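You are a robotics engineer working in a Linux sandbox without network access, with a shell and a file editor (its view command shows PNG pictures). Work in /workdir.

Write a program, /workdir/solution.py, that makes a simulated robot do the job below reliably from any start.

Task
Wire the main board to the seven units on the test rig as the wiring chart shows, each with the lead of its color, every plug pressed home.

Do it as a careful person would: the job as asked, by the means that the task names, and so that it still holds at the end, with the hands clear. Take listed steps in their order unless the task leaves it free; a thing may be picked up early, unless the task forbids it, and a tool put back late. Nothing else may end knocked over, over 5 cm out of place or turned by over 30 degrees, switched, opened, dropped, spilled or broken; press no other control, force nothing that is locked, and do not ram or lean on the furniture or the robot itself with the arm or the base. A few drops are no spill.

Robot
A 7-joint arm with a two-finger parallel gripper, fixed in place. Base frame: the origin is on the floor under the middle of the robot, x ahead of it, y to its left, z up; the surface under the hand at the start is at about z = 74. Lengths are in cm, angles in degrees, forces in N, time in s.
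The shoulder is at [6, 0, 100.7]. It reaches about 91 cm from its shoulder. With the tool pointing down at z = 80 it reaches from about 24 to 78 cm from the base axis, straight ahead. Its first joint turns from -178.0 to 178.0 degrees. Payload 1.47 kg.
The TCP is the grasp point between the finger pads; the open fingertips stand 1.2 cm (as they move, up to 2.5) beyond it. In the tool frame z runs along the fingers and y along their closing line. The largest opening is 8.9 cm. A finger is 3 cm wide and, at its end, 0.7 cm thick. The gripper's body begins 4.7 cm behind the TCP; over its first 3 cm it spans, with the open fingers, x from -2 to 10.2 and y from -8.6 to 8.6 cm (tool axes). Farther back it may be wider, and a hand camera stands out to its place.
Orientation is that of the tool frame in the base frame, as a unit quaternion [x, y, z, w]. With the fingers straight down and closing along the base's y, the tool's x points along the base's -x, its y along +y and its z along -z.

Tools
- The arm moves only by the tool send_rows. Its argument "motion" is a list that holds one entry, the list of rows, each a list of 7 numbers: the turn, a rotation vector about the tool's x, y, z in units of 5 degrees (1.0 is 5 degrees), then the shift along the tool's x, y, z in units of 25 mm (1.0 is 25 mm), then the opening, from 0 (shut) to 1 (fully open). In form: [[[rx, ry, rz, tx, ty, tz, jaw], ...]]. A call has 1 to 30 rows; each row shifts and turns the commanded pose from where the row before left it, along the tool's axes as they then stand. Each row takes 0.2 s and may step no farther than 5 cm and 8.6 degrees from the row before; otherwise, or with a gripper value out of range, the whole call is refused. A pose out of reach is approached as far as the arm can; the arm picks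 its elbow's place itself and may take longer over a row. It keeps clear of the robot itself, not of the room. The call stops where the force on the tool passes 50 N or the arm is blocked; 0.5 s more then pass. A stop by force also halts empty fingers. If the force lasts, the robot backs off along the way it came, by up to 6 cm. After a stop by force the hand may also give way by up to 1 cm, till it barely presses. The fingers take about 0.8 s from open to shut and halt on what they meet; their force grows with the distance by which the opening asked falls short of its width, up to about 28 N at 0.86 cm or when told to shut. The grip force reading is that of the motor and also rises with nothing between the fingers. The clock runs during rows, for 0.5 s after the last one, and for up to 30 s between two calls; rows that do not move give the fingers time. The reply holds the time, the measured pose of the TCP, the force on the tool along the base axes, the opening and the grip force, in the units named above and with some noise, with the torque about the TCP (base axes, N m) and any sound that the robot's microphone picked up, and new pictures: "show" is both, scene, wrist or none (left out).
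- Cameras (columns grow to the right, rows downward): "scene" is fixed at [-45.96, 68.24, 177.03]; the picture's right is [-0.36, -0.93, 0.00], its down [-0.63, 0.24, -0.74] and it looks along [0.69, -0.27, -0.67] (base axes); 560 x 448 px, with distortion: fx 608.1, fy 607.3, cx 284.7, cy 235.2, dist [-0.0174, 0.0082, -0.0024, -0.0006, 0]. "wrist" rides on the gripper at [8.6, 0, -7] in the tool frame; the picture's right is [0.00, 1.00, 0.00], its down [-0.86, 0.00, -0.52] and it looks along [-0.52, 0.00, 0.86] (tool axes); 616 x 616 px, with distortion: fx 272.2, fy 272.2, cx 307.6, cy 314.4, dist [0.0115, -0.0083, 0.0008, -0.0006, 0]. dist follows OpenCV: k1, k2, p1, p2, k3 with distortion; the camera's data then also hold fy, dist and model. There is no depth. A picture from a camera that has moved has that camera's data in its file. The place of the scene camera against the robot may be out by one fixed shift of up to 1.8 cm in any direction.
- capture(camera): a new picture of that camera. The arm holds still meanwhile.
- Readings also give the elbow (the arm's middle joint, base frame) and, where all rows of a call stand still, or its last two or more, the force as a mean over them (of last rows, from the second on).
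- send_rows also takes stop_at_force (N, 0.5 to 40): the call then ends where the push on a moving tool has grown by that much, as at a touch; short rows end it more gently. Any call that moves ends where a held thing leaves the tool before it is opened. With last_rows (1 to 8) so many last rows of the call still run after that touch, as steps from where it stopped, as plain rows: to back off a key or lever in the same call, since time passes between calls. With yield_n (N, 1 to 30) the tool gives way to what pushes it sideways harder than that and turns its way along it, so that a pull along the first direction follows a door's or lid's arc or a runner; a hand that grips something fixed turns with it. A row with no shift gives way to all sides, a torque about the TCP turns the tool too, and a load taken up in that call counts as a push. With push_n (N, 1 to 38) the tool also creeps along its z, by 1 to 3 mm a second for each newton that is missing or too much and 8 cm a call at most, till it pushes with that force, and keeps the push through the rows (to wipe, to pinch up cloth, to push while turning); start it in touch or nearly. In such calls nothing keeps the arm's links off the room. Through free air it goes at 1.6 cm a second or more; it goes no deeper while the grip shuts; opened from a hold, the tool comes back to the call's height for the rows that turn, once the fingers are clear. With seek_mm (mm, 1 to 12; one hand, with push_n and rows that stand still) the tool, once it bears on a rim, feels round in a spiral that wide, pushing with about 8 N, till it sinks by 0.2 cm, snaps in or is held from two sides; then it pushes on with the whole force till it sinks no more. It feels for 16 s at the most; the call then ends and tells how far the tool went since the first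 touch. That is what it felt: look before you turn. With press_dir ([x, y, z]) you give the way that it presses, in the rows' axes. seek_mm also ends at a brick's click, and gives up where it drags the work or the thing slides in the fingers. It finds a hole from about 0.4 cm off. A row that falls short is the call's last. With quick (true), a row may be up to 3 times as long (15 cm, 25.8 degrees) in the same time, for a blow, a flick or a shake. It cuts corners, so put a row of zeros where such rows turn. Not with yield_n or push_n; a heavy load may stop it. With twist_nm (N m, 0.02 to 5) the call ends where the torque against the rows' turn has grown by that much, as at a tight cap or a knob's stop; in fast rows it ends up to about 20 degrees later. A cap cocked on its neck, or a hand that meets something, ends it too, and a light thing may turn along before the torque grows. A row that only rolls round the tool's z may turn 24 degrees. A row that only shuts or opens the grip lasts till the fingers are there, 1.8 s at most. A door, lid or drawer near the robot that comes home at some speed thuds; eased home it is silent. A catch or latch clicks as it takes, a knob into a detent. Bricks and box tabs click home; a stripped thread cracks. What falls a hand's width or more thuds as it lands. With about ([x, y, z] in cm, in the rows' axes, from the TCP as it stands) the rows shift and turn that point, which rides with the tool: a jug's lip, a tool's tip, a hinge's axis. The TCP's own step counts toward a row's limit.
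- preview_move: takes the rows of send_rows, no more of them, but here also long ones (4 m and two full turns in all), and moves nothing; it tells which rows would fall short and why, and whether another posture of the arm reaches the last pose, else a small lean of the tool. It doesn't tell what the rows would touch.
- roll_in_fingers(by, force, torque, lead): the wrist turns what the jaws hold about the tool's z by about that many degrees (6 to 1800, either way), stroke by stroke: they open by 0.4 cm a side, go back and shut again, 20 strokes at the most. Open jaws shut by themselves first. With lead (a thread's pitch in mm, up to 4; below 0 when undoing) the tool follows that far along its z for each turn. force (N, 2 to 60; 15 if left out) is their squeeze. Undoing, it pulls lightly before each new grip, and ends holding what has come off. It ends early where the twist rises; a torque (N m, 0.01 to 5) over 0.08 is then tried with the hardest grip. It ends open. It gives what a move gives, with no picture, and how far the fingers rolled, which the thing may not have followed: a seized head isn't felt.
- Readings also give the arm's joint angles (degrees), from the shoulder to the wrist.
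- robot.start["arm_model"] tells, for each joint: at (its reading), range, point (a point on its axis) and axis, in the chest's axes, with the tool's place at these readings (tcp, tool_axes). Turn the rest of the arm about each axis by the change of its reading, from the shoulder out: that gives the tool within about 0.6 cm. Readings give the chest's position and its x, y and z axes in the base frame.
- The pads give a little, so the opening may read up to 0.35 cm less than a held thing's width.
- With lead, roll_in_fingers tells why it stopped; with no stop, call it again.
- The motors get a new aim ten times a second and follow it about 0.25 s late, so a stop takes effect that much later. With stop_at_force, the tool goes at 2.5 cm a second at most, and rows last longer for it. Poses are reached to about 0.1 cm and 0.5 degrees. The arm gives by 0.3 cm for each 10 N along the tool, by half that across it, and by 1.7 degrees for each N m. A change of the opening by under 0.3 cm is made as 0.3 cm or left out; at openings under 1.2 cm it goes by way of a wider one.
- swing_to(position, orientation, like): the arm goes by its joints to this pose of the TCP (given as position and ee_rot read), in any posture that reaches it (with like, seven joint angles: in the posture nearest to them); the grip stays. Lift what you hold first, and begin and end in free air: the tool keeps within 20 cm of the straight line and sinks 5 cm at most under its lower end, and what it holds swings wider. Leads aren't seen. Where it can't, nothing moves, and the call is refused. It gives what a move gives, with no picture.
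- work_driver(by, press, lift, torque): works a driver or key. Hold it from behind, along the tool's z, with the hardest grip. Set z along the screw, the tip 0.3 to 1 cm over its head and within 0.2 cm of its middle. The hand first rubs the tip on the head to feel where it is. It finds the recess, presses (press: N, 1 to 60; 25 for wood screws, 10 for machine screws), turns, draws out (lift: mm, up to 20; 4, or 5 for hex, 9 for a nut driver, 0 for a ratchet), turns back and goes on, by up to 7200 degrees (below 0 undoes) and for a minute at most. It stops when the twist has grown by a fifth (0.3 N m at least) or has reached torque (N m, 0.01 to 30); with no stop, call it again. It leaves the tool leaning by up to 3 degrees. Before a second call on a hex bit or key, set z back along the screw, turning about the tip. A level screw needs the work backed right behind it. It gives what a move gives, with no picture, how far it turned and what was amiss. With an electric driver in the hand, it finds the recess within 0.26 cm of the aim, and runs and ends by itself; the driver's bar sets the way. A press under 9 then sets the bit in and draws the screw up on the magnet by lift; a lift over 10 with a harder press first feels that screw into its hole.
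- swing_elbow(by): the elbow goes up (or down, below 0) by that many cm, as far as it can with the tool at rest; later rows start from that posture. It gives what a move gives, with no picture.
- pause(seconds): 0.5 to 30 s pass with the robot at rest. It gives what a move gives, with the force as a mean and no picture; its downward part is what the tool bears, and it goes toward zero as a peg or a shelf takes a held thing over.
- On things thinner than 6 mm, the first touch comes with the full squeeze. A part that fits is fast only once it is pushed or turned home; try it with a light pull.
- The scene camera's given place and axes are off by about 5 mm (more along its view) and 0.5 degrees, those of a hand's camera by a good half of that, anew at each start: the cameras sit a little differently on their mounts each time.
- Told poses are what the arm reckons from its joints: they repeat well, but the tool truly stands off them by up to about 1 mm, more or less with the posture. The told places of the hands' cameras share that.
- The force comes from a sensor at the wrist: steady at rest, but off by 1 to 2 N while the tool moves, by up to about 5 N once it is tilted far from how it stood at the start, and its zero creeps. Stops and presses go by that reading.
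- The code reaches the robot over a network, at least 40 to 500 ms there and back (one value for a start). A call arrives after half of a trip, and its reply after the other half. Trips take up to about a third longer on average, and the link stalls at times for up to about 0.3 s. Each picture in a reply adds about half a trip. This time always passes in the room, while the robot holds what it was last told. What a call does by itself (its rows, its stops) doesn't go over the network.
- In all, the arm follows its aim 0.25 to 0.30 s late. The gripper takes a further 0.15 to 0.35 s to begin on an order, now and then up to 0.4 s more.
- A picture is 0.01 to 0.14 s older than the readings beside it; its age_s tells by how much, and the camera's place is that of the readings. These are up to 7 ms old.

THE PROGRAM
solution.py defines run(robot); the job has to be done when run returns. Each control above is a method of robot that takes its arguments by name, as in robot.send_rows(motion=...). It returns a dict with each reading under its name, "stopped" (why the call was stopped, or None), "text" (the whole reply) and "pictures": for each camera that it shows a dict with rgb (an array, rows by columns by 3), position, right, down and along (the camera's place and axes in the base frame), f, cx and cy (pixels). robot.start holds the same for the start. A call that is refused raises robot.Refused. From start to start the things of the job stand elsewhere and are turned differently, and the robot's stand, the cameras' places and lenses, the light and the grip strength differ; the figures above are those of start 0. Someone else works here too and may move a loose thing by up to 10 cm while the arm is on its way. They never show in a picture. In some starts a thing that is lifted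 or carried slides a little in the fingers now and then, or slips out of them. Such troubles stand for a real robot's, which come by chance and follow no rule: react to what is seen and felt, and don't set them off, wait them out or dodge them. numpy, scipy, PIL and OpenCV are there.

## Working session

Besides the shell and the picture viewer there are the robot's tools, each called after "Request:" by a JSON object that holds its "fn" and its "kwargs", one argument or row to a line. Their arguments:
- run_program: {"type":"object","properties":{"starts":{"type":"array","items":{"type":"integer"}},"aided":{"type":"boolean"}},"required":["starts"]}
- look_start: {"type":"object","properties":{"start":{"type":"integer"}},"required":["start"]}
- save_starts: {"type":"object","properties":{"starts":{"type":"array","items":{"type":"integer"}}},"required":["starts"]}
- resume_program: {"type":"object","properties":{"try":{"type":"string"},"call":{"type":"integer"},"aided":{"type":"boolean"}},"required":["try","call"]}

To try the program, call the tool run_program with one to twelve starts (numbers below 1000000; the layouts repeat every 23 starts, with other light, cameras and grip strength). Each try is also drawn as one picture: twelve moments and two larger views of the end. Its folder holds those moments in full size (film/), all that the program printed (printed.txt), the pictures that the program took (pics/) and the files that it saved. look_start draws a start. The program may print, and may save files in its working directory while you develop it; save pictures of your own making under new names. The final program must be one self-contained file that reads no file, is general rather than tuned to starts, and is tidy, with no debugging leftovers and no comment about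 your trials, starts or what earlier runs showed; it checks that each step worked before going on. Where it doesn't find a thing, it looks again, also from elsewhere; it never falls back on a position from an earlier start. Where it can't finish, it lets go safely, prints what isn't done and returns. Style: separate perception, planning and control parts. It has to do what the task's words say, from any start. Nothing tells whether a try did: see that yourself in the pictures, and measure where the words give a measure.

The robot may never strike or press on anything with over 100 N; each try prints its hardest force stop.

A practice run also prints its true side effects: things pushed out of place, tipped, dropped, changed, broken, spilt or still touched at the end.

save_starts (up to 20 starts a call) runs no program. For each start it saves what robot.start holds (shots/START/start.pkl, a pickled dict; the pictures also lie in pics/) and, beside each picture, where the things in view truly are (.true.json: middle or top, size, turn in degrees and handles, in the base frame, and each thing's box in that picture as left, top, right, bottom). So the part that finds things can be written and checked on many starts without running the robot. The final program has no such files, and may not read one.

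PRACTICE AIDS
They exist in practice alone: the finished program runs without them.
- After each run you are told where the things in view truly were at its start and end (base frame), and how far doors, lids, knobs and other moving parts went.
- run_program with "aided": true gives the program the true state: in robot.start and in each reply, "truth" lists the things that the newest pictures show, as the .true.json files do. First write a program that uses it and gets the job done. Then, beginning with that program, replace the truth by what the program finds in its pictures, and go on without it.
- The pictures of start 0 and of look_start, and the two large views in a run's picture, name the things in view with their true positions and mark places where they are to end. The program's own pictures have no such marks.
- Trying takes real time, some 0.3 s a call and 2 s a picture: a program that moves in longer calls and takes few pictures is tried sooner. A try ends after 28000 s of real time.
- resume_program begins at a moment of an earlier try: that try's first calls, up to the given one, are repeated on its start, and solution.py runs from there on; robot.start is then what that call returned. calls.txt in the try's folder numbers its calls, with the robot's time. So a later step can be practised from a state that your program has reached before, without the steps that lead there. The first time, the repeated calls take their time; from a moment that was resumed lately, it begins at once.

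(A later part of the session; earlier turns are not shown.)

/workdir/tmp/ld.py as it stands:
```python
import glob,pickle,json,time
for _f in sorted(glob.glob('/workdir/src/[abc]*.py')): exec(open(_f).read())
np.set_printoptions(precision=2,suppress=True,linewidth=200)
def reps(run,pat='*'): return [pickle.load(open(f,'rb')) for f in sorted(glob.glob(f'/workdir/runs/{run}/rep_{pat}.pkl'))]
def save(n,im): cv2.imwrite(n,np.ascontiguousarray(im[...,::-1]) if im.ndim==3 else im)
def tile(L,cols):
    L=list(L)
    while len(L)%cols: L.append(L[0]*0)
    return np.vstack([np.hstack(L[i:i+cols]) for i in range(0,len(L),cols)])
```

```bash
cd /workdir; cat src/c_kin.py; cat tmp/dev.py; cat tmp/lg.sh tmp/ev.py
```

```text
# ---------------------------------------------------------------- planning: the arm

# Spheres that cover wrist, gripper body and camera, in the tool frame: x, y, z, radius.
HAND = np.array([[0, 0, -25, 4.2], [0, 0, -20, 4.0], [0, 0, -15, 4.0], [0, 2.3, -10.5, 3.2], [0, -2.3, -10.5, 3.2],
                 [0, 3.4, -6.3, 2.2], [0, -3.4, -6.3, 2.2], [0, 0, -6.5, 2.2], [9.0, 0, -7.8, 2.2], [6.0, 0, -10.0, 1.2]])
# Spheres that cover one finger; y counts outward from its pad.
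FINGER = np.array([[x, 0.35, z, 0.35] for x in (-1.2, -0.4, 0.4, 1.2) for z in (2.15, 1.3, 0.4)] +
                  [[x, y, z, r] for x in (-0.8, 0.8) for y, z, r in ((0.7, -0.8, 0.7), (1.0, -2.2, 0.9), (2.0, -3.8, 1.3))])
FINGER_REACH, FINGER_WIDTH = 2.45, 3.0
MAST = np.array([-8.0, 21.5])       # where a post rises from the robot's stand


class Kinematics:
    """The arm's model; every method works on a batch of postures (degrees)."""

    def __init__(self, start):
        model = start["arm_model"]
        chest = Pose(np.array(start["chest position"], float), np.array(start["chest axes"], float).T)
        self.zero = np.array(model["at"], float)
        self.low, self.high = np.array(model["range"], float).T
        self.points = chest.out(model["point"])
        self.axes = unit(np.array(model["axis"], float) @ chest.R.T)
        self.cross = np.array([np.cross(np.eye(3), axis) for axis in self.axes])
        self.tool = Pose(chest.out(model["tcp"]),
                         from_rotvec(rotvec(chest.R @ np.array(model["tool_axes"], float).T)))

    def forward(self, q):
        """Tool positions and rotations, and each joint's point and axis."""
        count = len(q)
        angles = np.radians(q - self.zero)[:, :, None, None]
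        joints = np.eye(3) + np.sin(angles) * self.cross + (1 - np.cos(angles)) * (self.cross @ self.cross)
        R, shift = np.tile(np.eye(3), (count, 1, 1)), np.zeros((count, 3))
        points, directions = np.empty((count, 7, 3)), np.empty((count, 7, 3))
        for i in range(7):
            points[:, i], directions[:, i] = R @ self.points[i] + shift, R @ self.axes[i]
            R = R @ joints[:, i]
            shift = points[:, i] - R @ self.points[i]
        return R @ self.tool.p + shift, R @ self.tool.R, points, directions

    def inverse(self, pose, q, rounds):
        """Least joint motion from q to the pose, as the arm itself resolves it; also the miss in cm."""
        for remaining in range(rounds, -1, -1):
            p, R, points, directions = self.forward(q)
            error = np.hstack([(pose.p - p) / 30, rotvec(pose.R @ R.transpose(0, 2, 1))])
            if not remaining:
                return q, 30 * np.linalg.norm(error, axis=1)
            Jt = np.concatenate([np.cross(directions, p[:, None] - points) / 30, directions], axis=2)
            step = (Jt @ np.linalg.solve(Jt.transpose(0, 2, 1) @ Jt + 1e-3 * np.eye(6), error[..., None]))[..., 0]
            step *= np.minimum(1, 0.4 / (np.abs(step).max(axis=1, keepdims=True) + 1e-9))
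            q = np.clip(q + np.degrees(step), self.low, self.high)

    def postures(self, pose, near):
        """A spread of distinct postures that reach the pose."""
        bearing = heading(pose.p - self.points[0])
        seeds = [near] + [[wrap(bearing - swivel * side), side * (20 + 0.5 * abs(swivel)), swivel * side, 100,
                           roll, pitch, spin]
                          for swivel in (-60, -30, 0, 30, 60) for side in (1, -1)
                          for roll, pitch in ((0, 70), (80, 70), (-80, 70), (150, 30), (-150, 30))
                          for spin in (-110, 0, 110)]
        q, miss = self.inverse(pose, np.array(seeds, float), 22)
        kept = []
        for posture in q[miss < 0.05]:
            if all(np.abs(posture - other).max() > 12 for other in kept):
                kept.append(posture)
        return np.array(kept).reshape(-1, 7)

    def spheres(self, q):
        """Centres and radii of spheres that cover elbow, forearm, wrist and hand."""
        p, R, points, a = self.forward(q)
        elbow, wrist = points[:, 3], points[:, 5]
        links = [(elbow, 5.5), (elbow - 6 * a[:, 3], 5.5), (wrist - 25 * a[:, 4], 5.0),
                 (wrist - 25 * a[:, 4] - 6 * a[:, 3], 5.0), (wrist - 17 * a[:, 4], 4.8),
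                 (wrist - 9 * a[:, 4] - 3 * a[:, 5], 4.5), (wrist + a[:, 5], 4.0), (wrist - 4.5 * a[:, 5], 4.2)]
        hand = p[:, None] + HAND[:, :3] @ R.transpose(0, 2, 1)
        return (np.concatenate([np.stack([c for c, _ in links], axis=1), hand], axis=1),
                np.r_[[r for _, r in links], HAND[:, 3]])

    def self_clearance(self, centres, radii):
        """The gap between the arm's outer parts and its own column, stand and upper arm."""
        shoulder, outer, size = self.points[0], centres[:, 6:], radii[6:]
        nearest = shoulder + UP * np.clip(outer[..., 2:] - shoulder[2], -100, 0)
        column = np.linalg.norm(outer - nearest, axis=2) - size - 9.0
        limb = centres[:, :1] - shoulder
        share = np.clip(((outer - shoulder) * limb).sum(2) / (limb ** 2).sum(2), 0, 1)
        upper = np.linalg.norm(outer - shoulder - share[..., None] * limb, axis=2) - size - 7.5
        hand = np.linalg.norm(centres[:, 11:, None] - centres[:, None, 2:6], axis=3) - radii[11:, None] - radii[2:6]
        mast = np.linalg.norm(centres[..., :2] - MAST, axis=2) - radii - 4.5
        return np.minimum.reduce([np.minimum(column, upper).min(axis=1), mast.min(axis=1), hand.min(axis=(1, 2)) + 1.0])


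class Room:
    """What the arm must keep off: the bench top and a set of boxes."""

    def __init__(self, boxes=()):
        self.boxes = dict(boxes)

    def put(self, name, frame, low, high):
        low, high = np.array(low, float), np.array(high, float)
        self.boxes[name] = (Pose(frame.out((low + high) / 2), frame.R), (high - low) / 2)

    def box_gap(self, points):
        gap = np.full(points.shape[:-1], np.inf)
        for frame, half in self.boxes.values():
            beyond = np.abs(frame.into(points)) - half
            gap = np.minimum(gap, np.linalg.norm(np.maximum(beyond, 0), axis=-1) + np.minimum(beyond.max(axis=-1), 0))
        return gap

    def gap(self, points):
        return np.minimum(points[..., 2] - BENCH_Z, self.box_gap(points))

    def hand_gap(self, tool, opening):
        """The clearance of the hand and its fingers at this pose and opening."""
        finger = FINGER + [0, opening / 2, 0, 0]
        spheres = np.vstack([HAND + [0, 0, 0, 0.2], finger, finger * [1, -1, 1, 1]])
        return float((self.gap(tool.out(spheres[:, :3])) - spheres[:, 3]).min())


class Planner:
    """Chooses postures in which a tool path stays reachable and clear, and ways to get into them."""

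    def __init__(self, kinematics, room):
        self.kinematics, self.room = kinematics, room
        self.arches = Room()    # where connected cords stand; only a hand that plugs in may go there
        self.random = np.random.default_rng(0)

    def margin(self, q):
        """The smallest reserve of each posture, in cm or what counts as much; below 0 is unsafe."""
        model = self.kinematics
        centres, radii = model.spheres(q)
        gaps = self.room.gap(centres) - radii
        hand = gaps[:, -len(HAND):].min(axis=1)
        limits = np.minimum(q - model.low, model.high - q).min(axis=1)
        return np.minimum.reduce([gaps[:, :-len(HAND)].min(axis=1) - 2.0, np.where(hand < 0, hand - 2, np.inf),
                                  model.self_clearance(centres, radii) - 2.0, (limits - 2) / 3, (q[:, 3] - 25) / 4])

    def follow(self, q, start, waypoints):
        """The margins when the tool goes along the waypoints from each of the postures q."""
        worst, q = np.full(len(q), np.inf), q.copy()
        for pose in subdivide(start, waypoints, 4.0, 10.0):
            live = worst >= -2
            if not live.any():
                break
            before = q[live]
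            q[live], miss = self.kinematics.inverse(pose, before, 3)
            jump = np.abs(q[live] - before).max(axis=1)
            worst[live] = np.minimum.reduce([worst[live], self.margin(q[live]), np.where(miss > 0.3, -9, np.inf),
                                             (50 - jump) / 5])
        return worst

    def starts(self, now, waypoints, reserve):
        """Postures at the first waypoint from which the rest can be followed, the best first."""
        q = self.kinematics.postures(waypoints[0], now)
        if not len(q):
            return q
        margins = np.minimum(self.margin(q), self.follow(q, waypoints[0], waypoints[1:]))
        elbow = self.kinematics.forward(q)[2][:, 3, 2] - self.kinematics.points[0, 2]
        worth = np.minimum(margins, 3.0) + np.minimum(elbow, 20) / 12 - np.abs(q - now).max(axis=1) / 100
        return q[[index for index in np.argsort(-worth) if margins[index] >= reserve]]

    def swing_margin(self, starts, goals):
        """The margins of straight joint moves, which must stay high and near the straight line."""
        shares = np.linspace(0, 1, 15)[:, None, None]
        q = (starts + shares * (goals - starts)).reshape(-1, 7)
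        tips = self.kinematics.forward(q)[0].reshape(len(shares), -1, 3)
        astray = np.linalg.norm(tips - tips[0] - shares * (tips[-1] - tips[0]), axis=2)
        sunk = np.minimum(tips[0, :, 2], tips[-1, :, 2]) - tips[..., 2]
        centres, radii = self.kinematics.spheres(q)
        low = (np.minimum(self.room.gap(centres) - 4, self.arches.gap(centres) - 1) - radii).min(axis=1)
        margins = np.array([np.minimum(self.margin(q), low).reshape(len(shares), -1),
                            self.room.gap(tips) - 8, 16 - astray, 3.5 - sunk])
        return (margins[:, 1:] - np.minimum(margins[:, :1], 0) * (1.5 - 1.5 * shares[1:, 0])).min(axis=(0, 1))

    def swings(self, now, goal):
        """Postures to swing through in order to reach the goal; empty if no safe way is found."""
        if self.swing_margin(now[None], goal[None])[0] >= 0:
            return [goal]
        for stops, spread in ((1, 15), (1, 35), (2, 20), (2, 40)):
            shares = np.linspace(0, 1, stops + 2)[:, None, None]
            chains = now + shares * (goal - now) + np.zeros((1, 300, 7))
            chains[1:-1] += self.random.normal(0, spread, (1, 300, 7)) + self.random.normal(0, 8, (stops, 300, 7))
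            safe = np.minimum.reduce([self.swing_margin(a, b) for a, b in zip(chains, chains[1:])]) >= 0
            safe &= (chains[1:-1, :, 3] < 145).all(axis=0)
            if safe.any():
                lengths = np.abs(np.diff(chains, axis=0)).max(axis=2).sum(axis=0)
                return list(chains[1:, np.argmin(np.where(safe, lengths, np.inf))])
        return []


# ---- practice instrumentation (never part of the final file)
import pickle as _pk, time as _time
np.set_printoptions(precision=2,suppress=True,linewidth=220)
_S=dict(t=0,truth=[],job=None,n=0,call=0,press=None)
def _ypr(R):
    z=R[:,2]; y=heading(z); p=-np.degrees(np.arcsin(z[2])); r=heading((plug_axes(y,p).T@R)[:,0]); return np.array([y,p,r]).round(0)
def _pl(P):
    r=_S['job'].bench.rig; P=r.inverse()@P; return f'{P.p.round(1)} {_ypr(P.R)}'
def _log(*a):
    s=f"[{_S['call']} {_S['t']:.0f}s] "+' '.join(str(x) for x in a)
    open('log.txt','a').write(s+'\n')
def _truth(colour,P):
    c=[t for t in _S['truth'] if t['name']==colour+' plug']
    if not c: return ''
    t=min(c,key=lambda t:np.linalg.norm(t['centre']-P.p)); y=_ypr(P.R)
    return f"| err {P.into(t['centre'])} dpitch {90-t['tilt']-y[1]:.0f}"
_CAP=2100
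class _Over(BaseException): pass
class _Rob:
    def __init__(s,r): s.r=r; s.start=r.start; s.Refused=r.Refused
    def __getattr__(s,n):
        def f(**k):
            if n=='preview_move':
                rep=s.r.preview_move(**k)
                if 'short' in rep['text']: _log('  preview',rep['text'][:150])
                return rep
            _S['call']+=1
            if _S['t']>_CAP: raise _Over()
            try: rep=getattr(s.r,n)(**k)
            except s.r.Refused as e:
                _log('REFUSED',n,str(e)[:150],np.round(k.get('like',[]))); _S['call']-=1; raise
            _S['t']=rep.get('time',_S['t']); _S['last']=rep
            if rep.get('truth') is not None and rep.get('pictures'): _S['truth']=rep['truth']
            if n=='capture':
                _S['n']+=1; p=dict(rep['pictures'][k['camera']]); p['rgb']=cv2.imencode('.png',p['rgb'])[1]
                j=_S['job']; b=j.bench; _pk.dump(dict(pic=p,truth=rep.get('truth'),mount=b.mount and tuple(b.mount),rig=b.rig and tuple(b.rig),tool=tuple(j.arm.pose),
                    seated={k:tuple(v) for k,v in b.seated.items()},grip=j.hand.grip and (tuple(j.hand.grip.hold),j.hand.grip.width)),open(f"v{_S['call']:03d}.pkl",'wb'))
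            elif n=='swing_to':
                off=np.abs(np.array(rep['joint angles'])-k['like']).max().round()
                if off>12 or rep.get('stopped'): _log('  swing',np.round(k['like']),'off',off,rep.get('stopped'))
            if _S['press'] is not None and 'mean force' in rep: _S['press'].append((rep['position'][2],rep['mean force'][2],(rep.get('heard') or '')+('r%+.0f'%(5*k['motion'][0][0][1]) if abs(k['motion'][0][0][1])>.01 else '')))
            elif 'out of reach' in rep['text']: _log('  SHORT',rep['text'].split('out of reach')[1][30:170])
            elif (rep.get('stopped') and 'stop_at_force' not in k) or rep.get('heard'):
                _log('  >',(rep.get('stopped') or '')[:110],'heard',rep.get('heard'),'F',rep.get('ft_force'),'w',rep.get('width'))
            return rep
        return f
def _wrap(cls,name,pre=None,post=None):
    g=getattr(cls,name)
    def f(self,*a,**k):
        if pre: pre(self,*a,**k)
        try: r=g(self,*a,**k)
        except Setback as e:
            _S['press']=None
            if not getattr(e,'_l',0): e._l=1; _log('SETBACK',name,str(e)[:200],'w',_S['job'].arm.width,'q',_S['job'].arm.q.round())
            raise
        if post: post(self,r,*a,**k)
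        return r
    setattr(cls,name,f)
def _gr(g): return f'lean {np.degrees(np.arctan2(g.hold.R[2,2],-g.hold.R[0,2])):.0f} w {g.width:.1f} open {g.opening:.1f} tipx {g.hold.out([-1.5,0,FINGER_REACH])[0]:.2f}'
def _inhand(self):
    if 'truth' in _S['last'] or _LOOK: self.bench.look(); return _truth(_S['lead'].colour,self.arm.pose@self.grip.hold.inverse())
    return ''
_LOOK=True
def _pressed(s,r,tip,aim,*a,**k):
    P=_S['press']; _S['press']=None; z0=aim[2]-(s.pose.R@tip)[2]; _log('   press',' '.join(f'{z-z0:.2f}/{f-P[0][1]:.0f}{h}' for z,f,h in P[1:-1]))
_wrap(Bench,'survey',post=lambda s,r,*a:_log('rig',s.rig.p,round(heading(s.rig.R[:,0]),1),'mount',s.mount.p,np.degrees(rotvec(s.mount.R)),'grip',_S['last'].get('gripper_force'),''.join(f'{l.colour[0]}{l.unit-7}{"f" if l.body is FLAT_BODY else ""} ' for l in s.leads)))
_wrap(Bench,'scan',post=lambda s,r,spot:_log('scan',spot,' '.join(l.colour+':'+''.join('(%.0f,%.0f%s)'%(*s.rig.into(p.pose.p)[:2],'c'*int(p.crowded)) for p in s.records[l.colour].plugs)+(f'b{s.records[l.colour].buried:.1f}' if s.records[l.colour].buried>.05 else '') for l in s.loose() if any(np.linalg.norm(s.rig.into(p.pose.p)[:2]-spot)<30 for p in s.records[l.colour].plugs))))
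_wrap(Bench,'inspect',post=lambda s,r,lead,*a:_log('  inspect',lead.colour,*((_pl(r),f'h {hover(lead,r):.1f}',_truth(lead.colour,r)) if r else ('NONE',s.rig.into(a[0]).round()))))
_wrap(Bench,'search'); _wrap(Bench,'check',pre=lambda s:_S.update(fits=[]),post=lambda s,r:_log('check',' '.join(_S['fits']),'| proud',[k for _,k in r],'out',[k for k in range(14) if k not in s.seated]))
_fs=fit_seated
def fit_seated(views,lead,seat):
    P,q=_fs(views,lead,seat); k=np.argmin(np.linalg.norm(_S['job'].bench.rig.out(SOCKETS)-seat.p,axis=1))
    t=[t for t in _S['truth'] if t['name']==lead.colour+' plug' and np.linalg.norm(t['centre']-seat.p)<1.5]
    _S['fits'].append(f"{lead.colour[:2]}{'JU'[k//7]} q{q:.1f} h{P.p[2]-seat.p[2]:.2f}"+(f"({t[0]['centre'][2]-74-SOCKETS[k,2]-1.2+1e-6:.1f}/{t[0]['tilt']})" if t else '')); return P,q
_wrap(Hand,'take',post=lambda s,r,*a:r or _log('  no grip'))
_wrap(Hand,'take_seated',post=lambda s,r,lead,k,w:_log('  took seated',lead.colour,k,_gr(s.grip),'side',round(attitude(s.bench.rig.inverse()@s.grip.plug)[0]),'width',s.arm.width))
_wrap(Arm,'feel',post=lambda s,r,g,st,f:r and (f>5 or f==3.5) and _log('  FELT' if f>5 else '  HOOK',_S['job'].bench.rig.into(s.pose.p).round(1),(s.pose.p-g.p),_S['job'].bench.rig.R.T@_S['last']['ft_force']))
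_wrap(Arm,'clasp',pre=lambda s,w:_S.update(p0=s.pose),post=lambda s,r,w:_log('  clasp moved',_S['p0'].into(s.pose.p),np.degrees(rotvec(_S['p0'].R.T@s.pose.R)).round(1),_S['last']['ft_force']))
_wrap(Hand,'grasp',post=lambda s,r,lead,g:_log('  grasped',_gr(s.grip),'width',s.arm.width,'N',_S['last'].get('gripper_force'),_truth(lead.colour,s.grip.plug)))
_wrap(Hand,'carry',post=lambda s,r,w:_log('  carried side',round(attitude(s.bench.rig.inverse()@r)[0]),'w',s.arm.width,_inhand(s)))
_wrap(Arm,'press',pre=lambda *a,**k:_S.update(press=[]),post=_pressed)
_wrap(Arm,'holds_fast',post=lambda s,r:_log('   holds',r))
_wrap(Hand,'peck',post=lambda s,r,seat,t:_log('  HOME' if r else '  IN','off',seat.into((s.arm.pose@s.grip.hold.inverse()).out([0,0,2.1]))-[0,0,2.1]))
for _n in ('connect_board','connect_other_end','start_over','lay_down'): _wrap(Job,_n,pre=lambda s,lead,*a,_n=_n:(_S.update(lead=lead),_log('==',_n,lead.colour)))
def run(robot):
    job=Job(_Rob(robot)); _S['job']=job; t=_time.process_time()
    try: job.work()
    except _Over: print('time cap')
    finally:
        _log('end',sorted(job.bench.seated),'sounds',job.arm.sounds,'cpu',round(_time.process_time()-t)); print('seated',len(job.bench.seated),'time',_S['t'])
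#!/bin/bash
# lg.sh RUN FROM TO : compact log between call numbers
awk -v a=$2 -v b=$3 '{n=substr($1,2)+0; if(n>=a&&n<=b) print}' /workdir/runs/$1/log.txt | sed -E 's/ [0-9]+s\]//; s/^\[//; s/ +/ /g; s/\[ /[/g; s/ q \[.*//; s/ \| err/ e/; s/dpitch/dp/; s/width/W/; s/N 2[0-9.]+//; s/connect_//' | cut -c1-${4:-170}
import re,sys,glob
for run in sys.argv[1:]:
    out=[];cur='';np_=0;last=None;rock=''
    for l in open(f'/workdir/runs/{run}/log.txt'):
        if not l.startswith('[') or '] ' not in l: continue
        n=l[1:].split()[0]; t=l.split('] ',1)[1].strip(); e=None
        if t.startswith('== '):
            _,k,c=t.split()
            if k.startswith('connect'): cur=c[:2]+('A' if 'board' in k else 'B'); np_=0; side=''; rock=''
            else: e={'lay_down':'lay','start_over':'OVER'}[k]
        elif t.startswith('grasped'): lean=t.split()[2]
        elif t.startswith('carried'): side=f'{lean}/{(int(t.split()[2])+180)%360-180}'
        elif t.startswith('press'): np_+=1; rock='r'*t.count('r-4')
        elif t.startswith('HOME'): out.append(f'{cur}:{side}'+(f'x{np_}' if np_>1 else '')+rock)
        elif t.startswith('IN'): e=f'IN({side},x{np_})'
        elif t.startswith('SETBACK'): e='!'+re.sub(r'.*(not found|squarely|in the way|left the tool|not where|no way on|not go|slipped|limit at \d+|short|no grip|no pose|can be taken|cannot be taken).*',r'\1',t).replace(' ','_')[:20]
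        elif t.startswith('>') and ('heard pop' in t or 'thud' in t): e=re.search(r'heard ([a-z, ]+) F',t)[1].replace(' ','').upper()
        elif t.startswith('HOOK'): e='HOOK'
        elif t.startswith('no grip'): e='nogrip'
        elif t.startswith('SHORT'): e='SHORT'
        elif t.startswith('preview'): e='pv'
        elif t.startswith('took'): e='P'+t.split()[3]; cur=''
        elif 'NONE' in t: e='none'
        if e and (cur,e)!=last: out.append(f'{n}.{cur}{e}')
        if e: last=(cur,e)
    print(run[4:],' '.join(out))
```

```bash
cd /workdir; python tmp/ev.py 021_start{0..11}; python tmp/ev.py 019_start{0..11}
```

```text
start0 34.grAlay grA:68/0 grB:60/-90 puA:68/-180 puB:48/-90 whA:68/-180 whB:47/-90x22 463.whBHOOK yeA:62/-120 yeB:60/-90r reA:68/-180 585.reAPOP 620.whBnone 669.whB!cannot_be_taken 685.whBnone 718.whB!squarely 738.whBnone
start1 grA:68/0 grB:58/-180 puA:68/-180 puB:48/-90 whA:68/-180r whB:62/-90x3 yeA:62/-120 yeB:60/-90 reA:68/-180 reB:53/-90r blA:68/-180 462.blBpv blB:49/-90 orA:68/0 orB:59/-90
start2 grA:68/0x2r grB:57/-180 puA:68/-180 puB:50/-90rr whA:62/-180 whB:62/-180x7 yeA:56/-120r yeB:53/-90 reA:68/-180 reB:48/-90 blA:68/-180 blB:50/-90 orA:68/0x2 626.orBIN(66/-90,x2) 646.orB!not_go 950.orBlay orB:55/-90rr 999.orBPOP 1029.yeBnone 1084.yeB!cannot_be_taken 1103.yeBnone 1159.yeB!cannot_be_taken 1177.yeBnone 1235.yeBOVER 1247.P3 1247.lay 1248.POP,POP
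start3 20.grA!can_be_taken grA:68/0 grB:54/-180 puA:68/-180 puB:49/-90r whA:56/-180 229.whB!squarely whB:62/-180 281.yeA!in_the_way 303.yeAlay yeA:68/-90 yeB:58/-90 reA:68/-180 reB:57/-90 476.blAlay blA:68/-180 blB:61/-90 orA:62/0 orB:57/-90
start4 30.grAlay grA:62/0 94.grB!left_the_tool 133.grB!not_go 156.grBlay 168.grB!not_where grB:55/-180x2rr puA:68/-180 puB:53/-90r whA:56/-180 whB:62/-180r 449.yeA!not_go yeA:68/-90 yeB:61/-90 reA:68/-180 reB:56/-90x2rrrr blA:68/-180 blB:48/-90 709.blBHOOK orA:56/0 orB:60/-90
start5 31.grAlay grA:68/0 grB:57/-180x3 152.puAlay puA:68/-180x4 238.puB!not_where 306.puB!not_go 322.puB!not_where 337.puB!in_the_way 345.puBnogrip 345.puBOVER 356.P2 356.lay 357.POP puA:68/-90r 431.puB!in_the_way 466.puBlay puB:62/-90x3 whA:62/-180 whB:50/-90 yeA:62/-60r yeB:60/-90rrrr reA:68/-180 reB:49/-90r blA:68/-180x2r blB:61/-90 orA:68/0 orB:54/-90 964.P10 965.POP 998.IN(54/-90,x2) 1050.IN(54/-90,x4) 1105.!limit_at_50 1136.!squarely 1161.!in_the_way
start6 30.grAlay grA:62/0 grB:55/-90 130.puAlay puA:68/-180 puB:62/-180x2rrrr whA:62/-180 267.whAHOOK whB:53/-90x22 yeA:68/-90r 541.yeBnone yeB:55/-90 reA:68/-180 reB:50/-90 blA:68/-180 blB:62/-90 orA:68/0 orB:49/-90 834.P2 835.POP :49/-90x3 890.P10 891.POP :49/-90x4rrrr 948.P10 949.POP :49/-90x5 981.P2 982.POP :49/-90x6rrr
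start7 grA:68/0r grB:56/-180 puA:68/-180 puB:47/-90rrrr whA:62/-180 214.whBpv 229.whB!no_way_on whB:59/-90 286.yeAlay yeA:68/-90 yeB:60/-90 416.reAIN(68/-180,x1) 466.reAIN(68/-180,x3) 521.reA!not_go reA:68/-180 reB:49/-90 blA:68/-180 blB:49/-90r 682.blBHOOK orA:68/0 orB:54/-90 791.P1 792.POP 824.IN(54/-90,x2) :54/-90x3 872.P12 873.POP :54/-90x4 907.P5 908.POP 936.IN(54/-90,x5) 976.!not_go 992.P1 993.POP :54/-90x8r 1046.grBnone 1097.grB!cannot_be_taken 1113.grBnone
start8 grA:68/0 grB:53/-180x3 puA:68/-180 puB:51/-90r whA:62/-180 459.whB!not_go 472.whBnogrip 472.whB!cannot_be_taken 479.whBnogrip 479.whBOVER 490.P4 490.lay 491.POP whA:68/-180 557.whBnogrip 567.whB!squarely 576.whBnogrip 585.whBlay whB:53/-90 yeA:62/-60 yeB:58/-90 reA:68/-180 reB:49/-90 blA:68/-180 blB:49/-90 920.orAIN(68/0,x1) orA:68/0x2 orB:57/-90r 1016.whBnone
start9 31.grAlay grA:68/0 grB:58/-90 puA:68/-180 puB:49/-90r 213.whAlay whA:68/-180 270.whB!not_where 288.whBnone 360.whBPOP whB:58/-180x7 433.whBHOOK 469.whBnone 518.whB!cannot_be_taken 539.whBnone 587.whB!squarely 603.whBnone
start10 35.grA!no_way_on grA:68/0x5 grB:55/-180x6 puA:68/-180 puB:52/-90r 276.whAnogrip 382.whA!limit_at_50 whA:56/-180 450.whB!no_way_on whB:57/-90 yeA:62/-120x3 yeB:59/-90 reA:68/-180 reB:49/-90r blA:68/-180 blB:61/-90r orA:68/0 orB:62/-90r
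start11 30.grAlay grA:68/0 grB:59/-90 puA:68/-180 puB:49/-90 212.whAlay whA:68/-180 whB:68/-180 295.whBHOOK yeA:68/-90 yeB:52/-90 reA:56/-180 reB:62/-90 blA:68/-180 blB:65/-90r orA:68/0 orB:59/-90 607.orBHOOK 647.P9 648.POP :59/-90x2
start0 puA:68/-180x4r puB:69/0 129.yeAlay yeA:68/0r yeB:63/-90 whA:68/0 whB:61/-180x2rr 311.grAlay grA:68/0 368.grBnogrip 377.grBlay 388.grBnogrip 397.grBlay grB:62/-180x2 reA:68/-180r reB:60/-90 blA:68/-180 blB:54/-90 orA:62/0 orB:53/-90 729.P13 752.P6 777.P4 800.P0
start1 puA:68/-180 puB:54/-90 99.yeAlay yeA:68/0 yeB:65/-90r 199.whA!in_the_way whA:68/0 whB:60/-180x2rrr grA:68/0 grB:61/-90 383.orAlay orA:68/-60 orB:68/-90 reA:68/-180 reB:63/-90r blA:68/-180r blB:52/-90 643.P13 653.HOOK 682.P10 692.HOOK 714.POP 725.P6 746.P1 785.P4 820.whB!squarely 842.whBnone
start2 yeA:56/-180rr yeB:57/-90r puA:68/-180 puB:54/-90 179.whAlay whA:62/0 whB:68/-180rrrr reA:68/-180 reB:49/-90 grA:68/0x2r 403.grB!left_the_tool 418.grB!no_way_on 440.grBnone 452.grBlay grB:61/0 blA:67/-180 blB:54/-90 611.orAIN(68/0,x1) 626.P6 orB:55/-90 718.P10 739.P8 760.P7 783.P3 818.P9 841.P6 878.P9 901.P6
start3 whA:56/0 whB:58/-180 101.yeAlay yeA:68/-180 yeB:61/-90 193.grAlay grA:68/0 248.grBnogrip 257.grBlay 268.grBnogrip 274.grBlay 350.grB!not_go grB:56/-180 415.puAlay puA:68/-180 puB:60/-90 reA:68/-180 reB:59/-90r 588.blAlay blA:68/-180 blB:55/-90 orA:62/0 orB:57/-90rrrr 787.P12 809.P8 832.P7 854.P1
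start4 puA:68/-180 puB:59/0 97.yeAlay yeA:62/0 yeB:65/-90x2rr whA:50/0 whB:60/-180 278.grAlay grA:68/0x2r 356.grB!not_where grB:74/0 reA:68/-180 reB:58/-90 orA:56/0 orB:61/-90 blA:68/-180 600.blB!left_the_tool blB:53/-60x2 674.P5 698.P4 719.P1 740.P0
start5 puA:68/-180x4r puB:58/-90r 131.yeAlay yeA:68/0 yeB:66/-90 whA:62/0 whB:58/-180x2rr reA:68/-180r 338.reBpv reB:57/-90r 392.grAlay grA:68/0 448.grBnogrip 454.grBlay 465.grBnogrip 473.grBlay 579.grB!not_go 581.grBPOP,THUD 618.yeBnone 665.yeB!cannot_be_taken 688.yeBnone 738.yeB!cannot_be_taken 755.yeBnone 807.yeBOVER 819.P3 819.lay 820.POP,POP,POP,POP,POP 860.grB!in_the_way 877.grB!not_where 899.grBOVER 908.P5 908.lay 909.POP 934.yeAnogrip 945.yeA!squarely puA:68/0 1066.puBIN(53/-90,x1) 1081.P11
start6 whA:62/0 whB:56/-180r 95.yeAlay 119.yeA!left_the_tool 137.yeAlay yeA:68/-180 yeB:53/-90 217.grAnogrip 229.grAlay grA:56/0 284.grBnogrip 290.grBlay 314.grBnone grB:53/-90 365.puAlay puA:68/-180 puB:68/0x3 reA:68/-180 reB:63/-90r blA:68/-180 blB:54/-60 orA:68/0 orB:50/-90 708.P12 732.P8 757.P5 780.P0 814.P12
start7 puA:68/-180 puB:53/-90 103.yeAlay yeA:68/-90 163.yeBnone yeB:59/-90 whA:62/0r whB:57/-180r grA:68/0 grB:56/-90 orA:68/0 orB:54/-90r 437.reAlay reA:62/-180 reB:64/-90 blA:68/-180 603.blBIN(61/-90,x1) 617.P8
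start8 puA:68/-180 puB:54/-90 105.yeAlay yeA:68/0 yeB:65/-90r whA:62/0 whB:56/-180 278.grAlay grA:68/0 334.grBnogrip 340.grBlay 349.grBnogrip 355.grBlay grB:63/-180 reA:68/-180 reB:65/-90r blA:68/-180 blB:62/-90 orA:68/0 orB:54/-90 662.P12 686.P9 711.P2 731.P1
start9 puA:68/-180 puB:54/-90x2 113.yeAlay yeA:62/0 yeB:65/-90r 211.whAlay whA:68/0 whB:68/-180 grA:68/0 grB:58/-90 380.reAlay reA:62/-180 reB:65/-90 blA:68/-180 blB:50/-90 orA:68/0 orB:61/-90 645.P12 668.P11 691.P8 702.HOOK 727.P3
start10 32.yeAlay 57.yeA!left_the_tool 74.yeAlay puA:68/-180x4 231.puB!not_go puB:61/-90r 288.reAlay reA:68/-180rrrr reB:57/-60 blA:68/-180x4r blB:55/-90x4r whA:50/0x3 563.whBnogrip 572.whBlay 583.whBnogrip 592.whBlay whB:65/-180x4r grA:68/0x5 766.grB!squarely 777.grBnogrip 783.grBlay 802.grB!squarely 812.grBnogrip 821.grBlay 838.grB!no_way_on 851.grBlay 860.grBnogrip 866.grB!squarely 872.grBOVER 884.P5 884.lay 885.POP 916.grAnogrip 924.grA!not_where
start11 puA:68/-180 puB:53/-90 102.yeAlay yeA:68/0 yeB:64/-90r 196.whAlay whA:68/0 whB:68/-180x3 307.reAlay reA:68/-180 reB:65/-90 blA:68/-180 476.blBIN(61/-90,x1) 491.P8 grA:68/0 578.grB!squarely 582.grBSHORT 584.grB!short 585.grBSHORT 585.grB!short 586.grBSHORT 586.grB!short 587.grBSHORT 587.grB!short 588.grBSHORT 588.grB!short 588.grB!cannot_be_taken 589.grBSHORT 590.grB!short 591.grBSHORT 591.grB!short 592.grBSHORT 592.grB!short 614.grBlay grB:65/-180r orA:68/0 orB:58/-90 758.P8 780.P7 805.P4 829.P0 870.P8
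```

```bash
cd /workdir; tmp/lg.sh 021_start2 570 1035 200; ls runs/021_start2 | head -20; ls runs/021_start2/film
```

```text
574 inspect orange [-5.2 -9.2 1.4] [-83. 36. -13.] h 0.0 
581 grasped lean 66 w 1.4 open 3.0 tipx -0.97 W 1.4  
583 carried side -90 w 1.4 
601 press 1.46/1 1.27/4 1.19/7 1.12/11 1.04/16 0.99/19 0.95/24 0.60/17r-4 0.60/21 0.55/24r-4 0.51/27r-4 0.54/30r-4
622 press 0.90/4 0.75/7 0.71/13 0.70/18 0.58/22 0.45/17r-4 0.41/21 0.25/19r-4 0.23/25 0.12/25r-4 0.10/28r-4 0.22/23r+8 0.31/21r+6 0.44/21r+5 0.52/20r+5 0.40/21r-8 0.39/26 0.39/31
626 holds True
626 IN off [-0.31 0.03 -0.49]
646 press 1.22/-0 1.08/3 1.05/7 1.02/11 1.00/14 0.87/14 0.86/17 0.86/20 0.76/21 0.55/19r-4 0.47/27 0.36/29r-4 0.31/34r-4
646 SETBACK peck the plug did not go into its socket w 1.4
653 == other_end orange
659 inspect orange [1.5 -7.1 1.9] [-20. 56. 66.] h 0.0 
668 grasped lean 68 w 1.4 open 3.0 tipx -0.54 W 1.4  
670 carried side -90 w 1.4 
690 press 1.49/-0 1.17/-0 1.09/2 0.99/5 0.96/7 0.84/10 0.72/11 0.68/14 0.62/17 0.55/22 0.45/24r-4 0.41/27r-4 0.40/28r-4 0.43/29r-4
705 press 1.22/0 1.02/3 0.92/5 0.85/8 0.71/11 0.63/14 0.60/17 0.57/22 0.42/21r-4 0.46/23r-4 0.41/26r-4 0.43/28r-4
713 press 0.54/0 0.54/4 0.53/10 0.53/14 0.52/18
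729 press 1.39/-0 1.09/1 1.08/4 1.08/10 1.07/14 0.69/12 0.64/15 0.62/19 0.59/22 0.42/23r-4 0.43/25r-4 0.39/27r-4 0.41/29r-4
744 press 1.04/-0 0.83/0 0.75/4 0.71/6 0.58/8 0.47/11 0.44/14 0.40/18 0.37/24 0.29/24r-4 0.27/28r-4 0.24/27r-4
752 press 0.52/0 0.52/5 0.52/11 0.51/15 0.51/20
761 press 0.73/0 0.53/1 0.52/6 0.52/10 0.51/15 0.51/20
770 press 0.75/0 0.53/0 0.48/4 0.46/9 0.46/13 0.45/17
786 press 1.38/0 1.20/-0 1.03/4 0.92/6 0.87/9 0.77/13 0.73/16 0.68/20 0.52/19r-4 0.51/23 0.45/24r-4 0.45/26r-4 0.47/29r-4
794 press 0.70/0 0.50/2 0.49/7 0.49/11 0.48/17
803 press 0.88/0 0.55/0 0.49/3 0.48/8 0.48/13 0.47/18
818 press 1.42/0 1.11/1 0.97/3 0.87/6 0.83/11 0.82/15 0.74/18 0.70/23 0.53/22r-4 0.46/22r-4 0.43/25r-4 0.45/27r-4
827 press 0.66/0 0.45/1 0.43/6 0.42/10 0.40/15 0.39/19
837 press 0.76/-0 0.48/-0 0.44/3 0.43/7 0.43/12 0.43/15 0.42/19
846 press 0.77/-0 0.58/-0 0.45/2 0.44/9 0.44/13 0.43/17
855 press 0.74/-0 0.52/-0 0.43/5 0.43/8 0.43/13 0.43/17
872 press 1.29/-0 0.98/-0 0.85/2 0.78/5 0.73/7 0.59/8 0.56/12 0.48/14 0.44/18 0.46/21 0.31/19r-4 0.30/23 0.29/21r-4 0.32/23r-4
880 press 0.51/0 0.43/3 0.42/8 0.42/11 0.41/17
890 press 0.89/-0 0.57/0 0.44/2 0.43/6 0.43/12 0.42/15 0.42/21
899 press 0.79/0 0.47/0 0.43/3 0.43/8 0.42/13 0.43/17
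909 press 0.83/-0 0.59/-0 0.42/3 0.41/6 0.41/12 0.40/15 0.40/20
918 press 0.77/0 0.50/0 0.44/3 0.42/7 0.41/10 0.39/16
927 press 0.80/0 0.57/-0 0.44/4 0.42/8 0.41/11 0.39/16
927 SETBACK peck the plug did not go into its socket w 1.4
934 == other_end orange
941 inspect orange [1.6 -7.2 2.1] [-27. 70. 39.] h 0.0 
950 grasped lean 40 w 1.4 open 3.0 tipx -1.04 W 1.4  
950 == lay_down orange
952 carried side -63 w 1.4 
955 == other_end orange
961 inspect orange [14.9 -11.1 1.3] [-24. 13. 53.] h 0.0 
973 grasped lean 55 w 1.4 open 3.0 tipx -0.91 W 1.4  
975 carried side -90 w 1.4 
993 press 1.28/-0 1.08/3 0.94/6 0.92/11 0.80/16 0.75/19 0.73/22 0.47/18r-4 0.46/21 -0.08/13snapr-4 -0.09/17 -0.10/24
993 HOME off [-0.18 0.05 0.06]
999 > heard pop F [-1.5, 0.7, 0.0] w 2.18
1012 check blJ q0.9 h0.06(0.0/4) blU q0.8 h0.11(0.0/3) reJ q0.9 h0.07(0.0/3) reU q0.9 h-0.04(0.0/3) puJ q0.8 h0.13(0.1/4) puU q0.6 h0.07(0.0/2) yeJ q0.9 h0.13(0.1/3) yeU q-0.2 h0.05 whJ q0.4 h-0.05(0.
1012 == other_end yellow
1029 inspect yellow NONE [14. -13. 1.]
1031 swing [29. -65. -58. 113. 68. -9. -141.] off 49.0 None
calls.txt
film
film.png
log.txt
pics
printed.txt
solution.py
v003.pkl
v005.pkl
v007.pkl
v009.pkl
v014.pkl
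v018.pkl
v020.pkl
v022.pkl
v027.pkl
v029.pkl
v034.pkl
v067.pkl
v069.pkl
00_0s.png
01_51s.png
02_98s.png
03_202s.png
04_320s.png
05_491s.png
06_683s.png
07_844s.png
08_1041s.png
09_1421s.png
10_1750s.png
11_2100s.png
```

```bash
cd /workdir; cat tmp/s1.py; ls runs/021_start2/*.pkl | tr '\n' ' ' | sed 's#runs/021_start2/##g'; grep -n "pop" runs/021_start2/calls.txt | head; sed -n 1,12p runs/021_start2/calls.txt | cut -c1-250
```

```text
exec(open('/workdir/tmp/t10.py').read())
import sys
out=sys.argv[1]; cols=int(sys.argv[2]); sc=float(sys.argv[3]); L=[]
for a in sys.argv[4:]:
    run,ns=a.split(':')
    for n in ns.split(','):
        V=vs(run); n=int(n); n=V[n] if n<0 else max(k for k in V if k<=n)
        im=cv2.resize(loadv(run,n).rgb[...,::-1].copy(),None,fx=sc,fy=sc,interpolation=cv2.INTER_AREA if sc<1 else cv2.INTER_CUBIC)
        cv2.putText(im,f'{run[-7:]} {n}',(3,14),0,0.5,(0,255,255),1); L.append(im)
while len(L)%cols: L.append(L[0]*0)
cv2.imwrite(out,np.vstack([np.hstack(L[i:i+cols]) for i in range(0,len(L),cols)]))
v003.pkl v005.pkl v007.pkl v009.pkl v014.pkl v018.pkl v020.pkl v022.pkl v027.pkl v029.pkl v034.pkl v067.pkl v069.pkl v072.pkl v074.pkl v077.pkl v1002.pkl v1004.pkl v1008.pkl v1010.pkl v1012.pkl v1016.pkl v1018.pkl v102.pkl v1023.pkl v1025.pkl v1027.pkl v1029.pkl v1034.pkl v1036.pkl v1038.pkl v104.pkl v1040.pkl v1045.pkl v1047.pkl v1052.pkl v1054.pkl v1059.pkl v106.pkl v1061.pkl v1066.pkl v1068.pkl v1072.pkl v1074.pkl v1076.pkl v1078.pkl v1082.pkl v1084.pkl v109.pkl v1093.pkl v1095.pkl v1097.pkl v1099.pkl v1101.pkl v1103.pkl v1108.pkl v111.pkl v1110.pkl v1112.pkl v1114.pkl v1119.pkl v1121.pkl v1126.pkl v1128.pkl v1133.pkl v1135.pkl v1137.pkl v1139.pkl v1144.pkl v1146.pkl v115.pkl v1151.pkl v1153.pkl v1157.pkl v1159.pkl v1165.pkl v1167.pkl v1171.pkl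 v1173.pkl v1175.pkl v1177.pkl v1181.pkl v1183.pkl v1188.pkl v1190.pkl v1194.pkl v1196.pkl v1201.pkl v1203.pkl v1205.pkl v1207.pkl v1212.pkl v1214.pkl v1219.pkl v1221.pkl v1226.pkl v1228.pkl v1233.pkl v1235.pkl v1250.pkl v138.pkl v140.pkl v146.pkl v148.pkl v151.pkl v177.pkl v181.pkl v183.pkl v186.pkl v188.pkl v193.pkl v215.pkl v217.pkl v222.pkl v224.pkl v229.pkl v300.pkl v304.pkl v306.pkl v312.pkl v314.pkl v319.pkl v344.pkl v346.pkl v351.pkl v353.pkl v356.pkl v381.pkl v383.pkl v385.pkl v390.pkl v392.pkl v396.pkl v419.pkl v421.pkl v427.pkl v429.pkl v432.pkl v455.pkl v457.pkl v459.pkl v464.pkl v466.pkl v470.pkl v492.pkl v494.pkl v500.pkl v502.pkl v505.pkl v528.pkl v530.pkl v532.pkl v535.pkl v537.pkl v541.pkl v572.pkl v574.pkl v577.pkl v579.pkl v583.pkl v657.pkl v659.pkl v665.pkl v667.pkl v670.pkl v939.pkl v941.pkl v947.pkl v949.pkl v952.pkl v959.pkl v961.pkl v969.pkl v971.pkl v975.pkl 1 5.6 s swing_to
2 5.6 s preview_move
3 6.6 s send_rows
4 6.7 s capture
5 6.8 s preview_move
6 8.7 s send_rows
7 8.7 s capture
8 8.8 s preview_move
9 12.8 s send_rows
10 12.9 s capture
11 13.0 s preview_move
12 16.8 s send_rows
```

```bash
cd /workdir; python tmp/s1.py tmp/a.png 3 0.8 021_start2:583,670,975,1002,1004,1010
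```

```text
(no output)
```

View /workdir/tmp/a.png

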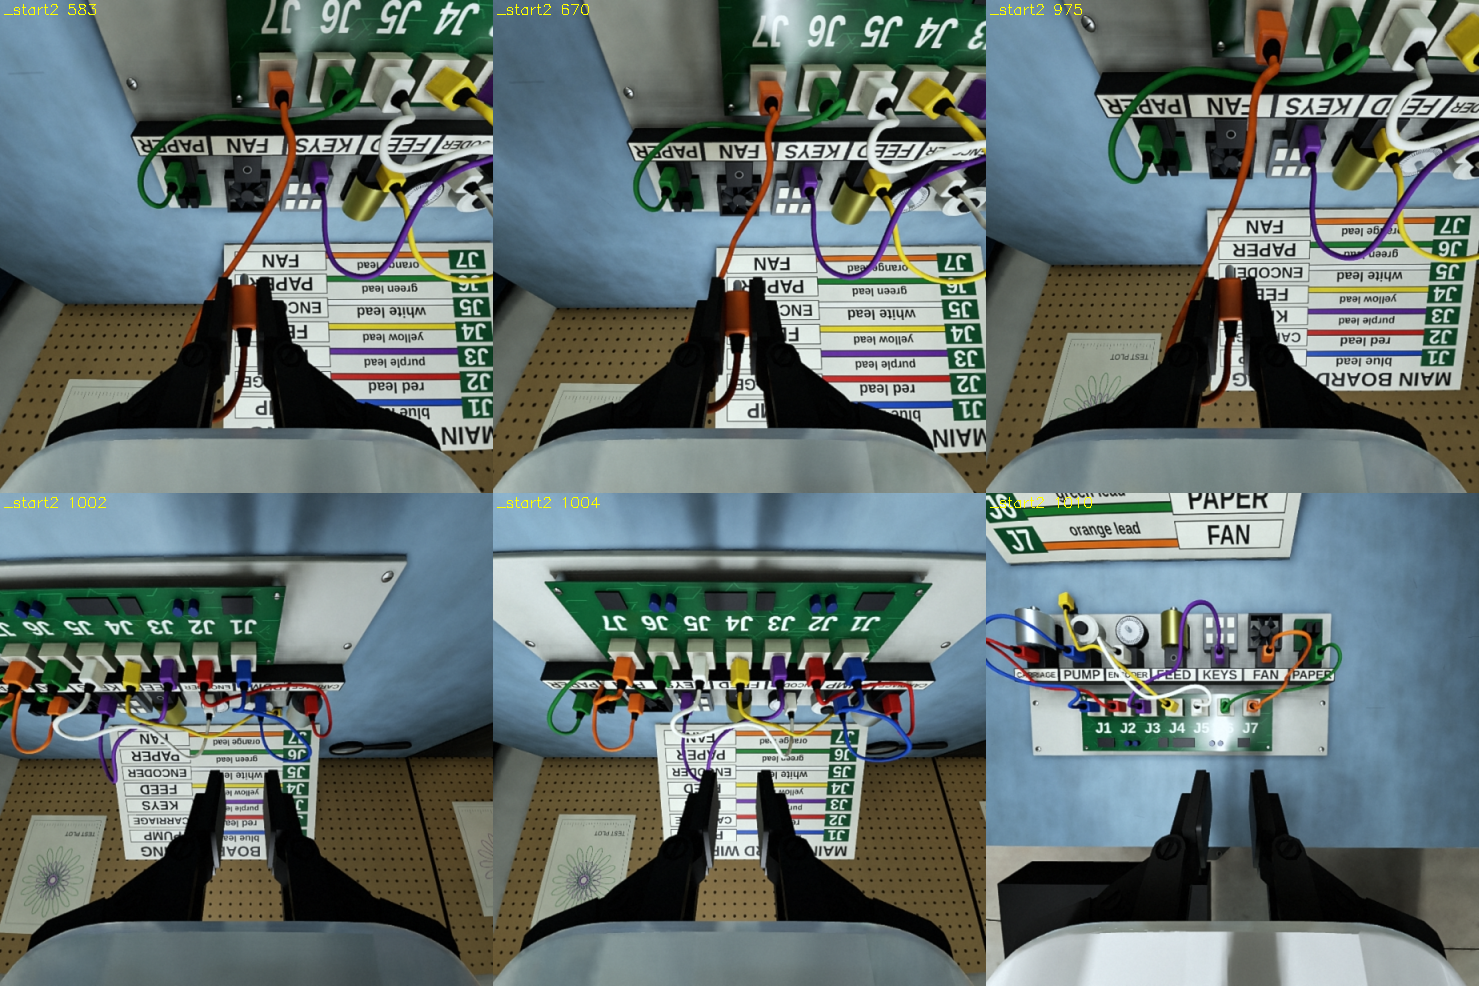

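```bash
cd /workdir; grep -n -E "^\[(993|999|1012) " runs/021_start2/log.txt | cut -c1-100; awk '$2>1640 && $2<1720' runs/021_start2/calls.txt | head -80 | tr '\n' ';'; cat tmp/t10.py
```

```text
143:[993 1682s]    press 1.28/-0 1.08/3 0.94/6 0.92/11 0.80/16 0.75/19 0.73/22 0.47/18r-4 0.46/21 -0
144:[993 1682s]   HOME off [-0.18  0.05  0.06]
145:[999 1700s]   >  heard pop F [-1.5, 0.7, 0.0] w 2.18
146:[1012 1715s] check blJ q0.9 h0.06(0.0/4) blU q0.8 h0.11(0.0/3) reJ q0.9 h0.07(0.0/3) reU q0.9 h-
147:[1012 1715s] == connect_other_end yellow
1027 1640.9 s swing_to;1028 1641.0 s preview_move;1029 1642.4 s send_rows;1030 1643.6 s send_rows;1031 1643.7 s capture;1032 1645.4 s send_rows;1033 1645.5 s capture;1034 1646.4 s send_rows;1035 1648.0 s send_rows;1036 1648.1 s preview_move;1037 1652.9 s send_rows;1038 1653.0 s capture;1039 1658.4 s send_rows;1040 1660.7 s send_rows;1041 1661.6 s send_rows;1042 1662.6 s send_rows;1043 1664.0 s send_rows;1044 1665.4 s send_rows;1045 1666.8 s send_rows;1046 1668.2 s send_rows;1047 1669.6 s send_rows;1048 1671.0 s send_rows;1049 1672.4 s send_rows;1050 1673.8 s send_rows;1051 1675.2 s send_rows;1052 1676.7 s send_rows;1053 1678.0 s send_rows;1054 1679.4 s send_rows;1055 1680.8 s send_rows;1056 1682.2 s send_rows;1057 1683.6 s send_rows;1058 1684.8 s send_rows;1059 1691.4 s send_rows;1060 1694.7 s send_rows;1061 1695.8 s send_rows;1062 1699.6 s swing_to;1063 1702.0 s swing_to;1064 1702.1 s preview_move;1065 1703.1 s send_rows;1066 1703.2 s capture;1067 1703.3 s preview_move;1068 1704.5 s send_rows;1069 1704.5 s capture;1070 1705.7 s send_rows;1071 1708.1 s swing_to;1072 1708.2 s preview_move;1073 1709.7 s send_rows;1074 1709.8 s capture;1075 1709.9 s preview_move;1076 1712.7 s send_rows;1077 1712.8 s capture;1078 1712.9 s preview_move;1079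 1714.7 s send_rows;1080 1714.7 s capture;exec(open('/workdir/tmp/ld.py').read())
W=[('blue',0,0,1),('red',0,1,0),('purple',1,2,4),('yellow',0,3,3),('white',1,4,2),('green',1,5,6),('orange',0,6,5)]
LEADS={c:Lead(c,FLAT_BODY if f else ROUND_BODY,j,7+u) for c,f,j,u in W}
def overlay(view,lead,pose,h=2.9,size=240):
    c=view.project(pose.p); s=view.scale(pose.p)*h; k=size/(2*s)
    M=np.array([[k,0,size/2-k*c[0]],[0,k,size/2-k*c[1]]]); im=cv2.warpAffine(view.rgb,M,(size,size),flags=cv2.INTER_CUBIC)
    C=np.array(list(itertools.product((-1,1),repeat=3))); P=view.project(pose.out(C*lead.body))@M[:,:2].T+M[:,2]
    for i,j in itertools.combinations(range(8),2):
        if abs(C[i]-C[j]).sum()==2: cv2.line(im,tuple(P[i].round().astype(int).tolist()),tuple(P[j].round().astype(int).tolist()),(0,255,255),1)
    P=view.project(pose.out([[0,0,1.2],[0,0,2.2]]))@M[:,:2].T+M[:,2]; cv2.line(im,*[tuple(p.round().astype(int).tolist()) for p in P],(255,0,255),1)
    return im
def ypr(R):
    z=R[:,2]; y=heading(z); p=-np.degrees(np.arcsin(z[2])); r=heading((plug_axes(y,p).T@R)[:,0]); return np.array([y,p,r]).round(1)
def loadv(run,n):
    d=pickle.load(open(f'/workdir/runs/{run}/v{n:03d}.pkl','rb')); p=d['pic']; p['rgb']=cv2.imdecode(p['rgb'],1)
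    v=View(p,d['mount'] and Pose(*d['mount']),d['rig'] and Pose(*d['rig'])); v.truth=d['truth'] or []; v.rig=d['rig'] and Pose(*d['rig']); v.tool=Pose(*d['tool']); return v
def vs(run): return sorted(int(f.split('/v')[-1][:-4]) for f in glob.glob(f'/workdir/runs/{run}/v*.pkl'))
def layer_ov(view,lead,pose,size=240):
    import copy; v=copy.copy(view); L=view.layers(lead.colour); v.rgb=(np.dstack([L[...,0],L[...,0],np.maximum(L[...,0],L[...,1])])*255).astype(np.uint8); return overlay(v,lead,pose,size=size)
```

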